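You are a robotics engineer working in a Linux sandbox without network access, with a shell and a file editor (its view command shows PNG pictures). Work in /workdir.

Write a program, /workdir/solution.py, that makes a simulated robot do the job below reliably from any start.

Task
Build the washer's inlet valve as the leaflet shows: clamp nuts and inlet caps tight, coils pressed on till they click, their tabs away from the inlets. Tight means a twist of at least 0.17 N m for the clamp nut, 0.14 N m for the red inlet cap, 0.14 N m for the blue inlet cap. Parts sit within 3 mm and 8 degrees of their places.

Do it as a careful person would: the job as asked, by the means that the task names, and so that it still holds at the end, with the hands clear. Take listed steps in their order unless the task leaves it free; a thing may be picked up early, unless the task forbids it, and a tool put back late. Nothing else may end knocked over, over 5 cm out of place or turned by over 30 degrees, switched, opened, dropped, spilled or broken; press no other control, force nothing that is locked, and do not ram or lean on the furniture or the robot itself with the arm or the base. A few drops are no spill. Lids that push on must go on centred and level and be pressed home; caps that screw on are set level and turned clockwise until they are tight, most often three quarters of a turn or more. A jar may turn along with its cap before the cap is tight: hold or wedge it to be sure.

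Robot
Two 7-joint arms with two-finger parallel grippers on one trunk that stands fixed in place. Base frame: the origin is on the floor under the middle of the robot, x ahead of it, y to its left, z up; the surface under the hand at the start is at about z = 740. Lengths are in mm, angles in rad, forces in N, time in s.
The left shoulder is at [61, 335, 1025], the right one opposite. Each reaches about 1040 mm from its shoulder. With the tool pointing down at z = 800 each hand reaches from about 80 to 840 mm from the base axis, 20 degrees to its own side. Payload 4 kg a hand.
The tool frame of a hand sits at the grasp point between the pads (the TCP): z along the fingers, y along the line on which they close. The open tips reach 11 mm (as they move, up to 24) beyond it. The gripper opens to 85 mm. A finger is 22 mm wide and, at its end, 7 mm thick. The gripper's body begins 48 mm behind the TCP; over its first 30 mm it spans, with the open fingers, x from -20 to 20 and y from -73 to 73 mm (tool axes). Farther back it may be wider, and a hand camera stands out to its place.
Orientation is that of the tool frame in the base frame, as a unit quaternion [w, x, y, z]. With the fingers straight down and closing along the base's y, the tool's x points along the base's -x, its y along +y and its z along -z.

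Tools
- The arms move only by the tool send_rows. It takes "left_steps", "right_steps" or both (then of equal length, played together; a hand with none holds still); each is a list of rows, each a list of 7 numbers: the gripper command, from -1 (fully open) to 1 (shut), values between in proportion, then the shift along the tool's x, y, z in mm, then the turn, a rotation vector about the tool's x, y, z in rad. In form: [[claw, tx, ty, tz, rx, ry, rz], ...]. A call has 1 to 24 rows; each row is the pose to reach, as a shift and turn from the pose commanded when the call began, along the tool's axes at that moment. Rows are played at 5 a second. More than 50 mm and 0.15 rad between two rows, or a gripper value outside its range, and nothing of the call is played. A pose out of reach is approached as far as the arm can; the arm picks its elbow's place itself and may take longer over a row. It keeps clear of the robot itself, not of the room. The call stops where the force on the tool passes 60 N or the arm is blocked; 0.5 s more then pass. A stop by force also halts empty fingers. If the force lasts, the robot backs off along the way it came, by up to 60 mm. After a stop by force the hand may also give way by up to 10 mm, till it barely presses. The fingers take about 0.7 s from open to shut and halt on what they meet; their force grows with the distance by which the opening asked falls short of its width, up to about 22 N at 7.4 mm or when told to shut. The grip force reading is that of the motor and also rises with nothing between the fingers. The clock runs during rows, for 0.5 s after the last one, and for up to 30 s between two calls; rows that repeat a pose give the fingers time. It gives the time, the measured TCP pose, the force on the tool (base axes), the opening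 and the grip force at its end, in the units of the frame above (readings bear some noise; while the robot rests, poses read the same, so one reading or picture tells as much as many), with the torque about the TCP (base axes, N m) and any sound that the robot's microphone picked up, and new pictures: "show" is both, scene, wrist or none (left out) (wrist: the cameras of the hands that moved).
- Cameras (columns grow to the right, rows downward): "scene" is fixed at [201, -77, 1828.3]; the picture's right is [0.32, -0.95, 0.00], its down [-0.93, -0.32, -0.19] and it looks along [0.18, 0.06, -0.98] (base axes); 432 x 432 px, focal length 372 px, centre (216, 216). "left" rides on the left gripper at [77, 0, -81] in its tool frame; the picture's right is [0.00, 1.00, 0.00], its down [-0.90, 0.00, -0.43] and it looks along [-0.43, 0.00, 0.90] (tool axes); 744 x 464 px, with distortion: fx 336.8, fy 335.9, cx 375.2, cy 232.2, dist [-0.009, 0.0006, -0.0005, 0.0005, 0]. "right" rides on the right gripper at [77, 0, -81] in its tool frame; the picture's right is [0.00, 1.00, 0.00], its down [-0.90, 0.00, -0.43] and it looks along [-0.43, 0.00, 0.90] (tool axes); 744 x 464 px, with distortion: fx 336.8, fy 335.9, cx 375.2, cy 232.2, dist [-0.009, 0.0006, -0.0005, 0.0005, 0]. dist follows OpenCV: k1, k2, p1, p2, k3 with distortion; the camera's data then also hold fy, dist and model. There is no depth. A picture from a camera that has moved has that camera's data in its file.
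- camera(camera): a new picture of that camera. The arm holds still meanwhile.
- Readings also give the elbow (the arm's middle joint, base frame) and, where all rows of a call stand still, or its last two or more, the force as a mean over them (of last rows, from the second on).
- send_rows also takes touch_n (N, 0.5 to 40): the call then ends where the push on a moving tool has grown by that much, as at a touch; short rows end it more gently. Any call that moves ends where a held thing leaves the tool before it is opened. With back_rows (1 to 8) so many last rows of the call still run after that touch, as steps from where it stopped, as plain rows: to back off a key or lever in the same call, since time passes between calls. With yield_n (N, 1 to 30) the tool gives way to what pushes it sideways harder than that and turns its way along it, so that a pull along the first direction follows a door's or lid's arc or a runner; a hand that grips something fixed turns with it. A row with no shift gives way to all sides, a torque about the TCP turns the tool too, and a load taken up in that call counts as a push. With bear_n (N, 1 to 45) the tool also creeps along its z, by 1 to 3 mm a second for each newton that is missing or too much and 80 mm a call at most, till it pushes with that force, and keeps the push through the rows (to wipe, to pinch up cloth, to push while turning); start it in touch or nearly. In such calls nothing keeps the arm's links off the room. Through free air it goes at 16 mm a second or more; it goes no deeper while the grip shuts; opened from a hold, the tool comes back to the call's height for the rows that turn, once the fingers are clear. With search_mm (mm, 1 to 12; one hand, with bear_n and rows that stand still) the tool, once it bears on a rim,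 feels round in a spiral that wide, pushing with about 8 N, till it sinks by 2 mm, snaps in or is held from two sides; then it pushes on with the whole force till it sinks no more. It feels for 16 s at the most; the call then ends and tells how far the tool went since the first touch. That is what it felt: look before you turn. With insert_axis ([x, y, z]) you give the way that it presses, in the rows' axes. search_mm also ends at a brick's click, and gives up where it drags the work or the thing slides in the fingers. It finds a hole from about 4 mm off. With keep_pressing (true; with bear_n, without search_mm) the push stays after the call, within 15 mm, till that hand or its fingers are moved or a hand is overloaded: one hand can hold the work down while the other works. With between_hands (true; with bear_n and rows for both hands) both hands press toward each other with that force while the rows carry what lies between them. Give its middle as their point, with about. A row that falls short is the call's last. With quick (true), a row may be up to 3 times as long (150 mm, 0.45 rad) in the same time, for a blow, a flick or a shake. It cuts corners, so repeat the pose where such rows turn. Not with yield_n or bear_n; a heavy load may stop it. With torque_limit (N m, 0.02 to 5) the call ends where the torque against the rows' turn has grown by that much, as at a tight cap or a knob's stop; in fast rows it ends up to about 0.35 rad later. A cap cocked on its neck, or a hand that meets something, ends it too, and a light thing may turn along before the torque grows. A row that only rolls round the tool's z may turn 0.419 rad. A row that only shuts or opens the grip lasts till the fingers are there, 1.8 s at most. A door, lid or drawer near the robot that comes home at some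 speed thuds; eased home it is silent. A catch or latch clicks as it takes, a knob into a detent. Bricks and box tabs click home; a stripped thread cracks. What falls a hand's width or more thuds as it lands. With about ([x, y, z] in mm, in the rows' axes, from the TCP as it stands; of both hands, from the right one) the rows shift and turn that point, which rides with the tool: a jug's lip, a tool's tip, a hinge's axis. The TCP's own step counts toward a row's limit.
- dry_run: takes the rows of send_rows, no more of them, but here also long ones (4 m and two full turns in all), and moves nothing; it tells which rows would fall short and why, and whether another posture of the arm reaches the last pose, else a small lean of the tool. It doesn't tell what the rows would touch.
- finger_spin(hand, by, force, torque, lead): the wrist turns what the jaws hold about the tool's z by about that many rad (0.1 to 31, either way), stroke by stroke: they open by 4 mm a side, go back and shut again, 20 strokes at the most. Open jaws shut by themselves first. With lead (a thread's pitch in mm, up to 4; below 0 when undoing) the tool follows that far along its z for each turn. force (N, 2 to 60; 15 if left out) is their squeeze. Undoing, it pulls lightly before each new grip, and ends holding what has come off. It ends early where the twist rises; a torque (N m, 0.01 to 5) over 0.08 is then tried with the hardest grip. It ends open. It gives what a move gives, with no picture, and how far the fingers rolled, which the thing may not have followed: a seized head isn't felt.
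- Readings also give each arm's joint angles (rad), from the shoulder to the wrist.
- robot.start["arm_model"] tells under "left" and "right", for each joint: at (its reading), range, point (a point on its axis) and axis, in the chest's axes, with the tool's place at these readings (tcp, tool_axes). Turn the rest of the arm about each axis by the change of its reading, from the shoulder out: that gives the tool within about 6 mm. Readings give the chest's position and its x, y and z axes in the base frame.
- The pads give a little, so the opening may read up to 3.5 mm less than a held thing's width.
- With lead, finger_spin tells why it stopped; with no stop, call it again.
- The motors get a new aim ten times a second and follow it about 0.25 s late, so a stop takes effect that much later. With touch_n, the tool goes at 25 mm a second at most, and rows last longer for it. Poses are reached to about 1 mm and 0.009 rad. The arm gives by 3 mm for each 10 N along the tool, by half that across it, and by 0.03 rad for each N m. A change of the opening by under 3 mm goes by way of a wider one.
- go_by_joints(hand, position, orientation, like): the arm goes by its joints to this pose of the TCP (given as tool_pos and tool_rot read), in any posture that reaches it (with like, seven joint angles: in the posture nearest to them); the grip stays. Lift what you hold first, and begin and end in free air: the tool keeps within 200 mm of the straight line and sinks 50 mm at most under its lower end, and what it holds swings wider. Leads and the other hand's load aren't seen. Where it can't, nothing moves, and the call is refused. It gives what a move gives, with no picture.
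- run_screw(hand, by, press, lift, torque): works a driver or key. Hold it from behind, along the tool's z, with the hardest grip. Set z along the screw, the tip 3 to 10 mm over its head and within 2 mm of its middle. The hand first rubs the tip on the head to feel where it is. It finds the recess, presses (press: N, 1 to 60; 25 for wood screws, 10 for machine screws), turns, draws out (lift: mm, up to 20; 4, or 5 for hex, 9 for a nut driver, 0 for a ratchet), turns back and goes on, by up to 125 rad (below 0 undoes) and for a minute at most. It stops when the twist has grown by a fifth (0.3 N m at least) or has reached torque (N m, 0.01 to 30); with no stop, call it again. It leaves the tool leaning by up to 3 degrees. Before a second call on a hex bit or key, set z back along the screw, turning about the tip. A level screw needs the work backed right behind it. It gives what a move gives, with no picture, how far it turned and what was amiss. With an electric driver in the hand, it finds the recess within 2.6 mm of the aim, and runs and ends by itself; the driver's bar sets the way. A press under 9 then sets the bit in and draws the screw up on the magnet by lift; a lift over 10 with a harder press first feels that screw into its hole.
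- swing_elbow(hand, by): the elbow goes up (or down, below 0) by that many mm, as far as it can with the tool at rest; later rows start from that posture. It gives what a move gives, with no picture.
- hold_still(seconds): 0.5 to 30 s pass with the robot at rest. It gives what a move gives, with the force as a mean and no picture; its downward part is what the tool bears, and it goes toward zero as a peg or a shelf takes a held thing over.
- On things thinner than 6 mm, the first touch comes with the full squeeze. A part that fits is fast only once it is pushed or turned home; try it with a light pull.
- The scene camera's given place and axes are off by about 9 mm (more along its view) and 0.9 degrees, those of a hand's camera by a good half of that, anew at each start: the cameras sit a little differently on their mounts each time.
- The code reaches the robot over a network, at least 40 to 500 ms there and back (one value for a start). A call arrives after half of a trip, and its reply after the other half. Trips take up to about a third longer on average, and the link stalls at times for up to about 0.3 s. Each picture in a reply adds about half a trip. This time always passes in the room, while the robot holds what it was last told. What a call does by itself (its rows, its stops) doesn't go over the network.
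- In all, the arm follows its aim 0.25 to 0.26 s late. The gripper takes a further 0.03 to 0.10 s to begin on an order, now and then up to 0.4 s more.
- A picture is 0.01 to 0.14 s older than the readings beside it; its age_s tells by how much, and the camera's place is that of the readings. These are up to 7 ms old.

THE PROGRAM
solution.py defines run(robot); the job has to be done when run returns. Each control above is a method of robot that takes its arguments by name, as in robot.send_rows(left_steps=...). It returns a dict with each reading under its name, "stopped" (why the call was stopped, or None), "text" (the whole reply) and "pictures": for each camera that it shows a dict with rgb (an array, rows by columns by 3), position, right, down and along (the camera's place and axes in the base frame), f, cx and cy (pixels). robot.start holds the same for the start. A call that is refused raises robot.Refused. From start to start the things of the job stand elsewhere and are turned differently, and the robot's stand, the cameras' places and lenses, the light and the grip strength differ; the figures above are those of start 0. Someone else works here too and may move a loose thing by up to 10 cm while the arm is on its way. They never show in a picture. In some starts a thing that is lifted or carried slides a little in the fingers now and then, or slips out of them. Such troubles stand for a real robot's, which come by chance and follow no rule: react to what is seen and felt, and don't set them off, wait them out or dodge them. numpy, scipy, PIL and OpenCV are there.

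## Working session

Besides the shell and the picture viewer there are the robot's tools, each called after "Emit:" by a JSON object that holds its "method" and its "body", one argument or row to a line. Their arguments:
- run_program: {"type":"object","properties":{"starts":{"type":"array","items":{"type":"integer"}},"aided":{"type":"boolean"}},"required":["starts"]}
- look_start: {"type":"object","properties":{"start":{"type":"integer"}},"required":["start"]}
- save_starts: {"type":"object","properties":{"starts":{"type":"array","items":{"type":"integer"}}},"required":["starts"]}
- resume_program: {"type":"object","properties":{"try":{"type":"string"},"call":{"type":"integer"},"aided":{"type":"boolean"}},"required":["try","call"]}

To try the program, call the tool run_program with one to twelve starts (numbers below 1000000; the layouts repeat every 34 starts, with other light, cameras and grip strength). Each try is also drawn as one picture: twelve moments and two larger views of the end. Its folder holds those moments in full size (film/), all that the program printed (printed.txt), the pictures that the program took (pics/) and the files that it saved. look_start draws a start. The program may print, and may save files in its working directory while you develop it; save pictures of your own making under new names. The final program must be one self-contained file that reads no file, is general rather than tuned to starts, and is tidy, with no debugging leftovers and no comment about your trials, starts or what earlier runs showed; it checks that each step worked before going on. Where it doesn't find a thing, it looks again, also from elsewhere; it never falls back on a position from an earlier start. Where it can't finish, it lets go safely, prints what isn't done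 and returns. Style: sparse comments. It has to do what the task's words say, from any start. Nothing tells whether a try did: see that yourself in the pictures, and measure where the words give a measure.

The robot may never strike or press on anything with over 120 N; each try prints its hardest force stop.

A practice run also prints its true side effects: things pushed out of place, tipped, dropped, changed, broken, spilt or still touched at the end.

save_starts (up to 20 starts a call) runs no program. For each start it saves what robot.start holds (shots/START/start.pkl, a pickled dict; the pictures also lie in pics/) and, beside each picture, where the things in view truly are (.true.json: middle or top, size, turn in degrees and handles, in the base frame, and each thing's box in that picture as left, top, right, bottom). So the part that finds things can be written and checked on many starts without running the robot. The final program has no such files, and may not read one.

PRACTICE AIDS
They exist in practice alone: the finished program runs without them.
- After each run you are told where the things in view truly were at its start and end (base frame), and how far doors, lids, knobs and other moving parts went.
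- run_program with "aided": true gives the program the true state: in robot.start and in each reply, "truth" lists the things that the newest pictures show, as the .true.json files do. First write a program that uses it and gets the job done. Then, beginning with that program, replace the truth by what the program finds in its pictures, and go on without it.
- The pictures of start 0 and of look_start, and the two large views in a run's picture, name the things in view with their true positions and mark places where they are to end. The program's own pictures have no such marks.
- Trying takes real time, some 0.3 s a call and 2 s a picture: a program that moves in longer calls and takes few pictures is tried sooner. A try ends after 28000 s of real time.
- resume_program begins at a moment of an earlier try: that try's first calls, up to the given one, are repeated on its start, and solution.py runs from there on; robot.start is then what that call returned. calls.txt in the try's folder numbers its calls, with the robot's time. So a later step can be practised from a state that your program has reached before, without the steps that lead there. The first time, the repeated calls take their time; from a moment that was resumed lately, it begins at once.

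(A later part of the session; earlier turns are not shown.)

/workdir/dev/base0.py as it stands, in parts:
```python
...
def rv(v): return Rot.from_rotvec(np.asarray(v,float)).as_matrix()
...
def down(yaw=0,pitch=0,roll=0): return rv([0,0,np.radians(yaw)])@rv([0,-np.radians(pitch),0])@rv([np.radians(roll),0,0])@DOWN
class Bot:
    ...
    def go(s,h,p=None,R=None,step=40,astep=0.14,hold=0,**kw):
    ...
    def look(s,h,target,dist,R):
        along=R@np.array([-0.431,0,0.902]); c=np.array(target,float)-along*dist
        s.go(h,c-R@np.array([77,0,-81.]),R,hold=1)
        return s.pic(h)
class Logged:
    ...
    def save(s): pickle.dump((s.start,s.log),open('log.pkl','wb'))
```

View /workdir/tmp/a.png

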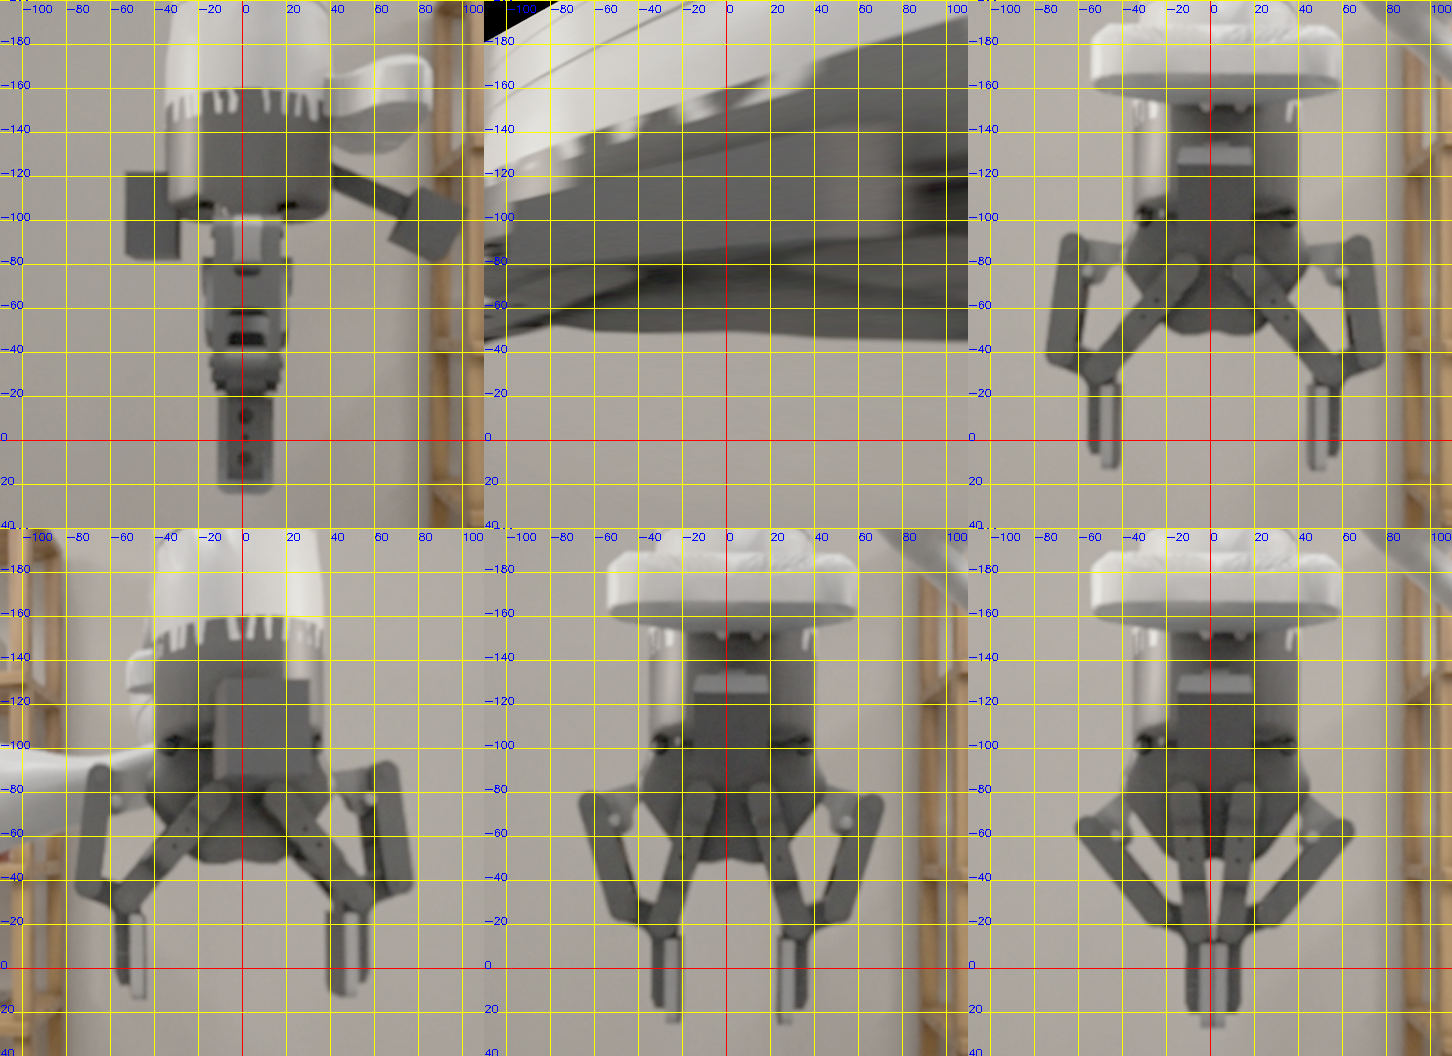

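```bash
cd /workdir; cat dev/base0.py > solution.py; cat >> solution.py <<'E'
def run(robot):
    robot=Logged(robot)
    b=Bot(robot)
    T=robot.start['truth']
    pic=robot.start['pictures']['scene']
    # fixture place from the mat's dark plate in the left picture
    def fixture(h):
        c=robot.start['pictures'][h]; im=cv2.GaussianBlur(c['rgb'],(0,0),1).astype(float)
        return c,im
    key=tuple(int(x) for x in robot.start['left_tool_pos'][:2])
    F={(517,286):(0,0),(486,241):(0,0),(497,219):(0,0),(504,202):(0,0)}
    r=b.go('left',[420,330,1060]); r=b.go('right',[420,-330,1060])
    C=np.array(CENTRES[key]+[780.])
    for h,park in (('left',[420,330,1060]),('right',[420,-330,1060])):
        seen=set()
        b.go(h,[C[0]-40,C[1],1000])
        for yaw,pitch,d in ((0,-25,230),(0,25,220),(-80,10,230),(-140,-20,240)):
            b.go(h,[C[0]-40,C[1],980],down(yaw,0)); b.look(h,C,d,down(yaw,pitch))
        b.go(h,[C[0]-40,C[1],980],down(0,0))
        TT=[t for t in T if (t['centre'][1]>0)==(h=='left')]+[dict(name='cap',tilt=9,centre=x) for x in CAPS.get(key,[]) if h=='right']
        for t in TT:
            k=(t['name'],t['tilt'])
            if k in seen or (t['tilt']<5 and key!=(517,286)): continue
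            seen.add(k); c=np.array(t['centre'])
            b.go(h,[c[0]-20,c[1],900],down(0,0))
            for yaw,pitch in ((25,25),(-20,-20),(-70,25))+(((-150,20),) if c[0]<C[0]-30 else ()):
                b.go(h,[c[0]-10,c[1],880],down(yaw,0))
                b.look(h,c,165 if pitch>0 else 170,down(yaw,pitch))
                robot.log[-1][1]['target']=t
            b.go(h,[c[0]-20,c[1],900],down(0,0))
        b.go(h,park)
    robot.save()
E
cat > tmp/a.py <<'E'
import sys; sys.path.insert(0,'dev')
from base0 import *
def px(i,u,v,z):
    s=pickle.load(open(f'shots/{i}/start.pkl','rb'));c=s['pictures']['scene']
    r=np.array(c['along'])+np.array(c['right'])*(u%432-c['cx'])/c['f']+np.array(c['down'])*(v%432-c['cy'])/c['f']
    return tuple(int(x) for x in s['left_tool_pos'][:2]), [round(float(x)) for x in (np.array(c['position'])+r*(z-c['position'][2])/r[2])]
C=dict((px(*a)[0],px(*a)[1][:2]) for a in ((19,1502,622,780),(4,222,642,780),(1,634,232,780),(6,1100,645,780)))
K={px(19,0,0,0)[0]:[px(19,1548,712,768)[1]], px(6,0,0,0)[0]:[px(6,1198,691,757)[1]]}
print('CENTRES=',C); print('CAPS=',K)
E
python3 tmp/a.py | tee -a solution.py
```

```text
CENTRES= {(517, 286): [585, 32], (486, 241): [561, -49], (497, 219): [416, 67], (504, 202): [534, -57]}
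CAPS= {(517, 286): [[512, -200, 768]], (504, 202): [[673, -218, 757]]}
```

Emit:
{"method": "run_program", "body": {
  "starts": [19,4,1,6],
  "aided": true
}}

```text
start 19: the program ran to its end; ended at 381 s after 213 calls; force stops 0; side effects: none; picture: runs/006_start19/film.png
truly, at the start (base frame, mm): rubber diaphragm middle [698.0, 141.0, 752.0], turned 115.0 degrees; steel plunger middle [548.0, 289.0, 764.0], turned 11.0 degrees; plunger guide middle [709.0, 216.0, 762.0], turned 154.0 degrees; rubber diaphragm middle [380.0, 322.0, 752.0], turned 118.0 degrees; steel plunger middle [728.0, 54.0, 752.0], turned -129.0 degrees; plunger guide middle [491.0, 419.0, 752.0], turned -148.0 degrees; rubber diaphragm middle [569.0, 372.0, 752.0], turned 178.0 degrees; steel plunger middle [536.0, 232.0, 764.0], turned -27.0 degrees; plunger guide middle [619.0, 420.0, 762.0], turned 81.0 degrees; retainer plate middle [482.0, 38.0, 758.0], turned -92.0 degrees; filter screen middle [366.0, 70.0, 751.0], turned 85.0 degrees; filter screen middle [478.0, -324.0, 764.0], turned 173.0 degrees; red solenoid coil middle [684.0, -229.0, 765.0], turned 15.0 degrees; green solenoid coil middle [377.0, -126.0, 761.0], turned -130.0 degrees; blue solenoid coil middle [530.0, -300.0, 765.0], turned -179.0 degrees; clamp nut middle [586.0, -189.0, 762.0], turned -43.0 degrees
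truly, at the end (base frame, mm): rubber diaphragm middle [698.0, 141.0, 752.0], turned 115.0 degrees; steel plunger middle [548.0, 289.0, 764.0], turned 11.0 degrees; plunger guide middle [709.0, 216.0, 762.0], turned 154.0 degrees; rubber diaphragm middle [380.0, 322.0, 752.0], turned 118.0 degrees; steel plunger middle [728.0, 54.0, 752.0], turned -129.0 degrees; plunger guide middle [491.0, 419.0, 752.0], turned -148.0 degrees; rubber diaphragm middle [569.0, 372.0, 752.0], turned 178.0 degrees; steel plunger middle [536.0, 232.0, 764.0], turned -27.0 degrees; plunger guide middle [619.0, 420.0, 762.0], turned 81.0 degrees; retainer plate middle [482.0, 38.0, 758.0], turned -92.0 degrees; filter screen middle [366.0, 70.0, 751.0], turned 85.0 degrees; filter screen middle [478.0, -324.0, 764.0], turned 173.0 degrees; red solenoid coil middle [684.0, -229.0, 765.0], turned 15.0 degrees; green solenoid coil middle [377.0, -126.0, 761.0], turned -130.0 degrees; blue solenoid coil middle [530.0, -300.0, 765.0], turned -179.0 degrees; clamp nut middle [586.0, -189.0, 762.0], turned -43.0 degrees

start 4: the program ran to its end; ended at 93 s after 65 calls; force stops 0; side effects: none; picture: runs/006_start4/film.png
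truly, at the start (base frame, mm): rubber diaphragm middle [470.0, 226.0, 758.0], turned 101.0 degrees; steel plunger middle [455.0, 360.0, 752.0], turned 103.0 degrees; plunger guide middle [374.0, 133.0, 774.0], turned -176.0 degrees; rubber diaphragm middle [398.0, 272.0, 758.0], turned 28.0 degrees; steel plunger middle [328.0, 214.0, 752.0], turned 66.0 degrees; plunger guide middle [541.0, 332.0, 762.0], turned 119.0 degrees; rubber diaphragm middle [664.0, 234.0, 746.0], turned -107.0 degrees; steel plunger middle [550.0, 237.0, 764.0], turned -100.0 degrees; plunger guide middle [663.0, 0.0, 766.0], turned -52.0 degrees; retainer plate middle [361.0, -144.0, 758.0], turned 90.0 degrees; filter screen middle [534.0, -341.0, 764.0], turned 102.0 degrees; filter screen middle [402.0, -302.0, 764.0], turned -40.0 degrees; red solenoid coil middle [429.0, -71.0, 765.0], turned -94.0 degrees; green solenoid coil middle [663.0, -90.0, 753.0], turned -121.0 degrees; blue solenoid coil middle [538.0, -218.0, 765.0], turned -16.0 degrees; clamp nut middle [611.0, -428.0, 750.0], turned 14.0 degrees
truly, at the end (base frame, mm): steel plunger middle [455.0, 360.0, 752.0], turned 103.0 degrees; rubber diaphragm middle [398.0, 272.0, 758.0], turned 28.0 degrees; plunger guide middle [541.0, 332.0, 762.0], turned 119.0 degrees; rubber diaphragm middle [664.0, 234.0, 746.0], turned -107.0 degrees; plunger guide middle [663.0, 0.0, 766.0], turned -52.0 degrees; retainer plate middle [361.0, -144.0, 758.0], turned 90.0 degrees; filter screen middle [534.0, -341.0, 764.0], turned 102.0 degrees; filter screen middle [402.0, -302.0, 764.0], turned -40.0 degrees; red solenoid coil middle [429.0, -71.0, 765.0], turned -94.0 degrees; green solenoid coil middle [663.0, -90.0, 753.0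], turned -121.0 degrees; blue solenoid coil middle [538.0, -218.0, 765.0], turned -16.0 degrees; clamp nut middle [611.0, -428.0, 750.0], turned 14.0 degrees; red inlet cap middle [510.0, -423.0, 756.0], turned 66.0 degrees; clamp nut middle [565.0, -432.0, 750.0], turned 110.0 degrees; blue inlet cap middle [617.0, -286.0, 768.0], turned 179.0 degrees; valve body middle [536.0, -40.0, 787.0], turned -90.0 degrees

start 1: the program ran to its end; ended at 94 s after 68 calls; force stops 0; side effects: none; picture: runs/006_start1/film.png
truly, at the start (base frame, mm): rubber diaphragm middle [548.0, 199.0, 752.0], turned 52.0 degrees; steel plunger middle [550.0, 140.0, 752.0], turned -76.0 degrees; plunger guide middle [336.0, 322.0, 774.0], turned -113.0 degrees; rubber diaphragm middle [449.0, 219.0, 758.0], turned -32.0 degrees; steel plunger middle [553.0, 42.0, 744.0], turned 86.0 degrees; plunger guide middle [534.0, 390.0, 774.0], turned -180.0 degrees; rubber diaphragm middle [273.0, 343.0, 758.0], turned -179.0 degrees; steel plunger middle [464.0, 466.0, 752.0], turned 175.0 degrees; plunger guide middle [557.0, 284.0, 762.0], turned 171.0 degrees; retainer plate middle [242.0, 186.0, 752.0], turned -89.0 degrees; filter screen middle [539.0, -104.0, 764.0], turned -120.0 degrees; filter screen middle [345.0, -252.0, 764.0], turned 171.0 degrees; red solenoid coil middle [413.0, -317.0, 753.0], turned 106.0 degrees; green solenoid coil middle [376.0, -99.0, 765.0], turned 51.0 degrees; blue solenoid coil middle [461.0, -136.0, 765.0], turned 175.0 degrees; clamp nut middle [271.0, 10.0, 762.0], turned -94.0 degrees
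truly, at the end (base frame, mm): rubber diaphragm middle [548.0, 199.0, 752.0], turned 52.0 degrees; steel plunger middle [550.0, 140.0, 752.0], turned -76.0 degrees; plunger guide middle [336.0, 322.0, 774.0], turned -113.0 degrees; rubber diaphragm middle [449.0, 219.0, 758.0], turned -32.0 degrees; steel plunger middle [553.0, 42.0, 744.0], turned 86.0 degrees; plunger guide middle [534.0, 390.0, 774.0], turned -180.0 degrees; rubber diaphragm middle [273.0, 343.0, 758.0], turned -179.0 degrees; plunger guide middle [557.0, 284.0, 762.0], turned 171.0 degrees; retainer plate middle [242.0, 186.0, 752.0], turned -89.0 degrees; filter screen middle [539.0, -104.0, 764.0], turned -120.0 degrees; filter screen middle [345.0, -252.0, 764.0], turned 171.0 degrees; red solenoid coil middle [413.0, -317.0, 753.0], turned 106.0 degrees; green solenoid coil middle [376.0, -99.0, 765.0], turned 51.0 degrees; blue solenoid coil middle [461.0, -136.0, 765.0], turned 175.0 degrees; clamp nut middle [271.0, 10.0, 762.0], turned -94.0 degrees; red inlet cap middle [464.0, -210.0, 768.0], turned 13.0 degrees

start 6: the program ran to its end; ended at 89 s after 54 calls; force stops 0; side effects: none; picture: runs/006_start6/film.png
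truly, at the start (base frame, mm): rubber diaphragm middle [675.0, 131.0, 746.0], turned -135.0 degrees; steel plunger middle [451.0, 297.0, 764.0], turned 95.0 degrees; plunger guide middle [445.0, 354.0, 762.0], turned 107.0 degrees; rubber diaphragm middle [499.0, 291.0, 758.0], turned -131.0 degrees; steel plunger middle [512.0, 250.0, 764.0], turned 5.0 degrees; plunger guide middle [661.0, 217.0, 767.0], turned -163.0 degrees; rubber diaphragm middle [360.0, 165.0, 758.0], turned -13.0 degrees; steel plunger middle [449.0, 36.0, 764.0], turned -133.0 degrees; plunger guide middle [442.0, 199.0, 774.0], turned 129.0 degrees; retainer plate middle [376.0, -94.0, 758.0], turned -61.0 degrees; filter screen middle [490.0, -226.0, 764.0], turned 176.0 degrees; filter screen middle [661.0, -82.0, 752.0], turned 44.0 degrees; red solenoid coil middle [442.0, -411.0, 753.0], turned 175.0 degrees; green solenoid coil middle [577.0, -408.0, 753.0], turned -122.0 degrees; blue solenoid coil middle [626.0, -280.0, 765.0], turned -4.0 degrees; clamp nut middle [351.0, -231.0, 762.0], turned 75.0 degrees
truly, at the end (base frame, mm): rubber diaphragm middle [675.0, 131.0, 746.0], turned -135.0 degrees; plunger guide middle [445.0, 354.0, 762.0], turned 107.0 degrees; plunger guide middle [661.0, 217.0, 767.0], turned -163.0 degrees; rubber diaphragm middle [360.0, 165.0, 758.0], turned -13.0 degrees; steel plunger middle [449.0, 36.0, 764.0], turned -133.0 degrees; plunger guide middle [442.0, 199.0, 774.0], turned 129.0 degrees; retainer plate middle [376.0, -94.0, 758.0], turned -61.0 degrees; filter screen middle [490.0, -226.0, 764.0], turned 176.0 degrees; filter screen middle [661.0, -82.0, 752.0], turned 44.0 degrees; red solenoid coil middle [442.0, -411.0, 753.0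], turned 175.0 degrees; green solenoid coil middle [577.0, -408.0, 753.0], turned -122.0 degrees; blue solenoid coil middle [626.0, -280.0, 765.0], turned -4.0 degrees; clamp nut middle [351.0, -231.0, 762.0], turned 75.0 degrees; red inlet cap middle [537.0, -194.0, 768.0], turned 93.0 degrees; clamp nut middle [657.0, -2.0, 750.0], turned 29.0 degrees; blue inlet cap middle [683.0, -202.0, 757.0], turned 91.0 degrees
```

```bash
cd /workdir; ls -d --full-time runs/*/solution.py runs/*/film.png
```

```text
-rw-r--r-- 1 agent agent  830028 1970-01-01 00:00:00.000000000 +0000 runs/003_start0/film.png
-rw-r--r-- 1 agent agent    2326 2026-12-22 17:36:11.044742529 +0000 runs/003_start0/solution.py
-rw-r--r-- 1 agent agent 1182725 1970-01-01 00:00:00.000000000 +0000 runs/004_start0/film.png
-rw-r--r-- 1 agent agent    2830 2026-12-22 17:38:32.124199668 +0000 runs/004_start0/solution.py
-rw-r--r-- 1 agent agent  962640 1970-01-01 00:00:00.000000000 +0000 runs/005_start0/film.png
-rw-r--r-- 1 agent agent    2882 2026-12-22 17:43:15.921887728 +0000 runs/005_start0/solution.py
-rw-r--r-- 1 agent agent 1202654 1970-01-01 00:00:00.000000000 +0000 runs/006_start1/film.png
-rw-r--r-- 1 agent agent    3775 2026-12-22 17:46:04.027499816 +0000 runs/006_start1/solution.py
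-rw-r--r-- 1 agent agent 1216835 1970-01-01 00:00:00.000000000 +0000 runs/006_start19/film.png
-rw-r--r-- 1 agent agent    3775 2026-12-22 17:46:04.421919349 +0000 runs/006_start19/solution.py
-rw-r--r-- 1 agent agent 1207586 1970-01-01 00:00:00.000000000 +0000 runs/006_start4/film.png
-rw-r--r-- 1 agent agent    3775 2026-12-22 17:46:04.917544670 +0000 runs/006_start4/solution.py
-rw-r--r-- 1 agent agent 1237537 1970-01-01 00:00:00.000000000 +0000 runs/006_start6/film.png
-rw-r--r-- 1 agent agent    3775 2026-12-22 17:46:04.316385516 +0000 runs/006_start6/solution.py
```

```bash
cd /workdir; cat > tmp/a.py <<'E'
import sys; sys.path.insert(0,'dev')
from base0 import *
tiles=[]
for run in (19,4,1,6):
  st,log=pickle.load(open(f'runs/006_start{run}/log.pkl','rb'))
  cnt={}
  for i,(n,k,r) in enumerate(log):
    if n=='camera' and 'target' in k:
        t=k['target']; c=list(r['pictures'].values())[0]
        P=np.array(t['centre'])-c['position']; d=P@c['along']; u=P@c['right']/d*c['f']+c['cx']; v=P@c['down']/d*c['fy']+c['cy']
        w=(max(t.get('size',[40]))*0.75+4)*337/d
        if 'plate' in t['name']: w=200
        s=w*2/200
        A=np.array([[-s,0,u+100*s],[0,-s,v+100*s]])
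        im=cv2.warpAffine(c['rgb'][...,::-1],A,(200,200),flags=cv2.INTER_CUBIC|cv2.WARP_INVERSE_MAP)
        im=(255*(im/255.)**0.75).astype('uint8')
        cv2.putText(im,f"{run}:{i} {t['tilt']}",(2,12),0,.4,(0,255,255))
        key=(t['name'],t['tilt']); cnt[key]=cnt.get(key,0)+1
        tiles.append((t['name'].split()[-1],t['tilt'],im))
tiles.sort(key=lambda x:x[:2])
T=[t[2] for t in tiles]; print(len(T))
while len(T)%40: T.append(T[0]*0)
for j in range(len(T)//40):
    cv2.imwrite(f'tmp/p{j}.png',np.vstack([np.hstack(T[j*40+r*8:j*40+r*8+8]) for r in range(5)]))
E
python3 tmp/a.py
```

```text
76
```

View /workdir/tmp/p0.png

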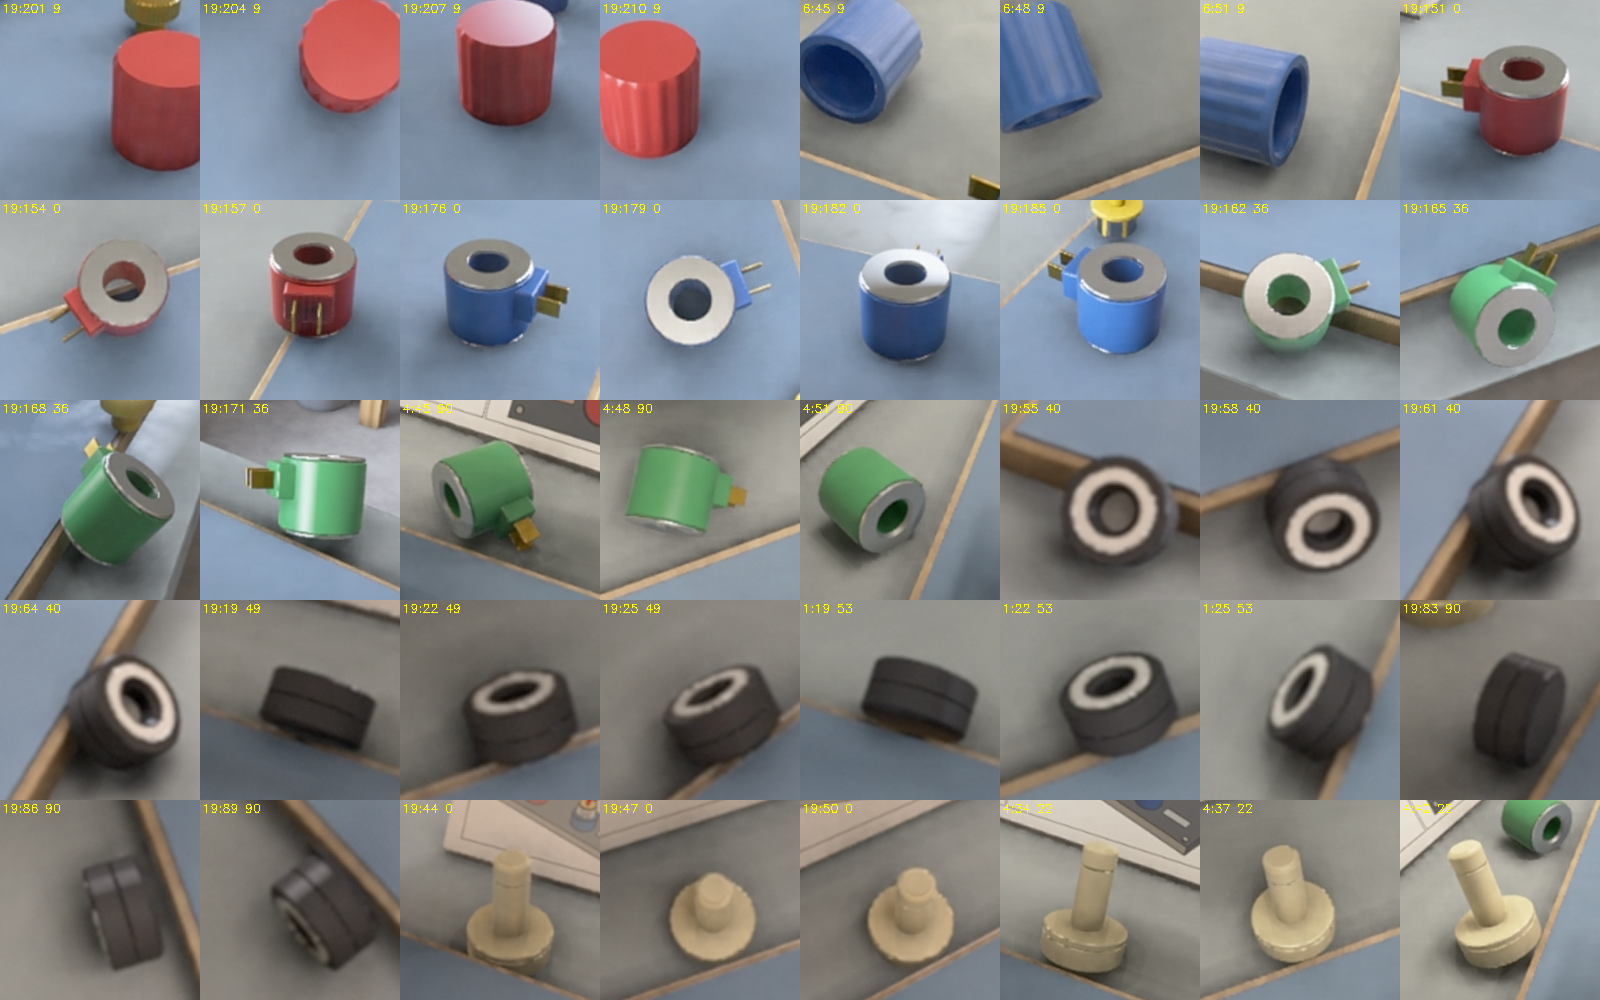

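View /workdir/tmp/p1.png

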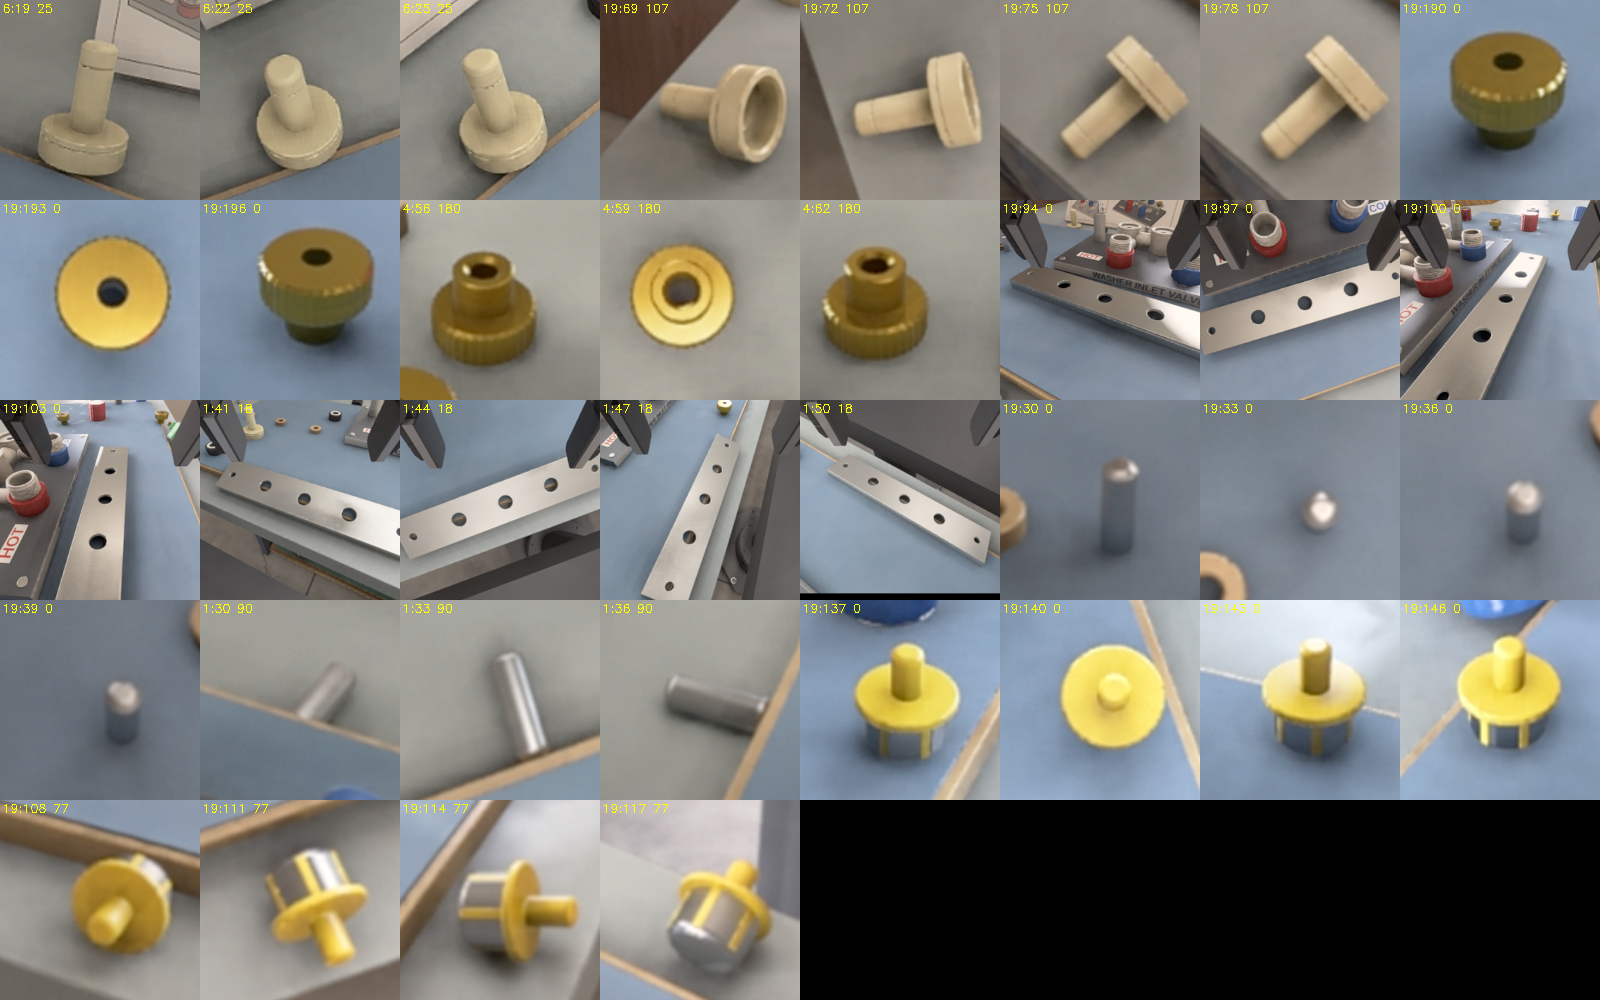

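```bash
cd /workdir; cat > tmp/a.py <<'E'
import sys; sys.path.insert(0,'dev')
from base0 import *
from scipy.optimize import least_squares
np.set_printoptions(precision=1,suppress=True,linewidth=200)
st,log=pickle.load(open('runs/004_start0/log.pkl','rb'))
P=[r['pictures']['right'] for n,k,r in log if n=='camera']
off={6:(0,0),7:(744,0),8:(0,464),9:(744,464),11:(0,928),12:(744,928)}
pts={
'hR':{6:(288,202),7:(1028,191),8:(295,666),9:(1081,631),11:(422,1185),12:(1078,1230)},
'hG':{6:(365,201),7:(1110,191),8:(366,665),9:(1131,663),11:(439,1241),12:(1080,1151)},
'hB':{6:(441,201),7:(1193,191),8:(438,665),9:(1193,704),11:(460,1306),12:(1083,1088)},
'iR':{6:(303,296),7:(1032,288),8:(290,712),9:(1020,673),11:(353,1207),12:(1185,1213)},
'iB':{6:(428,294),7:(1191,286),8:(444,711),9:(1115,752),11:(377,1312),12:(1171,1095)},
'sR':{6:(208,320),7:(908,343),8:(152,787),11:(318,1151),12:(1226,1356)},
'sB':{6:(523,317),7:(1314,338),8:(580,783),9:(1194,919),12:(1186,1045)},
'sRf':{11:(430,1131),12:(1018,1357)},
'sBf':{9:(1304,759),12:(1047,1046)},
'cR':{6:(196,331),7:(891,361),8:(129,802),9:(931,672),11:(307,1146),12:(1243,1373)},
'cB':{6:(534,328),7:(1333,355),8:(604,798),12:(1194,1039)},
'cBf':{6:(532,148),9:(1323,760),12:(1039,1039)},
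'tR':{6:(193,199),7:(919,162),9:(1035,568),12:(1070,1326)},
'tB':{6:(538,196),7:(1299,159),9:(1291,722),12:(1082,1003)},
'pR':{6:(201,200),7:(930,176),8:(221,645),9:(1037,587),12:(1070,1326)},
'ring1':{6:(127,304),7:(813,329),8:(53,783),9:(924,634),11:(318,1101)},
'ring2':{6:(35,305),9:(891,602),11:(309,1054)},
'ring3':{9:(864,575),11:(300,1013)},
}
def pr(c,X,m):
    R=np.array([c['right'],c['down'],c['along']]).T; Q=rv(m[3:]*1e-3).T@(R.T@(X-c['position'])-m[:3]); x=Q[:2]/Q[2]; x=x*(1-0.009*(x@x))
    return x*[c['f'],c['fy']]+[c['cx'],c['cy']]
def res(x):
    o=[]
    for j,(k,d) in enumerate(pts.items()):
        for i,(u,v) in d.items(): o+=list(pr(P[i],x[6+3*j:9+3*j],x[:6])-[743-(u-off[i][0]),463-(v-off[i][1])])
    return np.r_[o,x[:3]/10,x[3:6]/20]
s=least_squares(res,np.r_[np.zeros(6),np.tile([540,-40,780.],len(pts))],loss='soft_l1')
print(s.x[:6],np.std(s.fun))
for j,k in enumerate(pts): print(k,s.x[6+3*j:9+3*j], s.x[6+3*j:9+3*j]-[536,-40,752])
E
python3 tmp/a.py
python3 - <<'E'
import pickle,cv2,numpy as np
st,log=pickle.load(open('/workdir/runs/004_start0/log.pkl','rb'))
P=[r['pictures']['right']['rgb'][::-1,::-1,::-1] for n,k,r in log if n=='camera']
g=lambda x: cv2.resize(np.clip(x*1.5,0,255).astype('uint8'),None,fx=4,fy=4,interpolation=cv2.INTER_CUBIC)
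cv2.imwrite('/workdir/tmp/a.png',np.vstack([g(P[8][155:325,170:560]),g(P[7][140:335,170:560])]))
E
```

```text
[ 0.4  1.9  3.9  1.5 -4.6  4.4] 0.7551567949078675
hR [560.4   9.4 792.7] [24.4 49.4 40.7]
hG [560.5 -38.2 793.2] [24.5  1.8 41.2]
hB [560.6 -86.  793.1] [ 24.6 -46.   41.1]
iR [502.    0.6 798.1] [-34.   40.6  46.1]
iB [503.1 -77.5 797.9] [-32.9 -37.5  45.9]
sR [480.   72.1 766.9] [-56.  112.1  14.9]
sB [ 481.1 -149.3  767.6] [ -54.9 -109.3   15.6]
sRf [592.5  72.3 766.2] [ 56.5 112.3  14.2]
sBf [ 594.1 -148.9  766.1] [  58.1 -108.9   14.1]
cR [471.5  80.2 765.3] [-64.5 120.2  13.3]
cB [ 472.7 -158.2  765.7] [ -63.3 -118.2   13.7]
cBf [ 601.5 -157.4  765.9] [  65.5 -117.4   13.9]
tR [559.3  55.9 822.1] [23.3 95.9 70.1]
tB [ 560.7 -133.   821.7] [ 24.7 -93.   69.7]
pR [560.4  56.5 808.3] [24.4 96.5 56.3]
ring1 [489.4 134.9 758.5] [-46.6 174.9   6.5]
ring2 [488.9 202.9 758.4] [-47.1 242.9   6.4]
ring3 [488.7 269.5 759.2] [-47.3 309.5   7.2]
```

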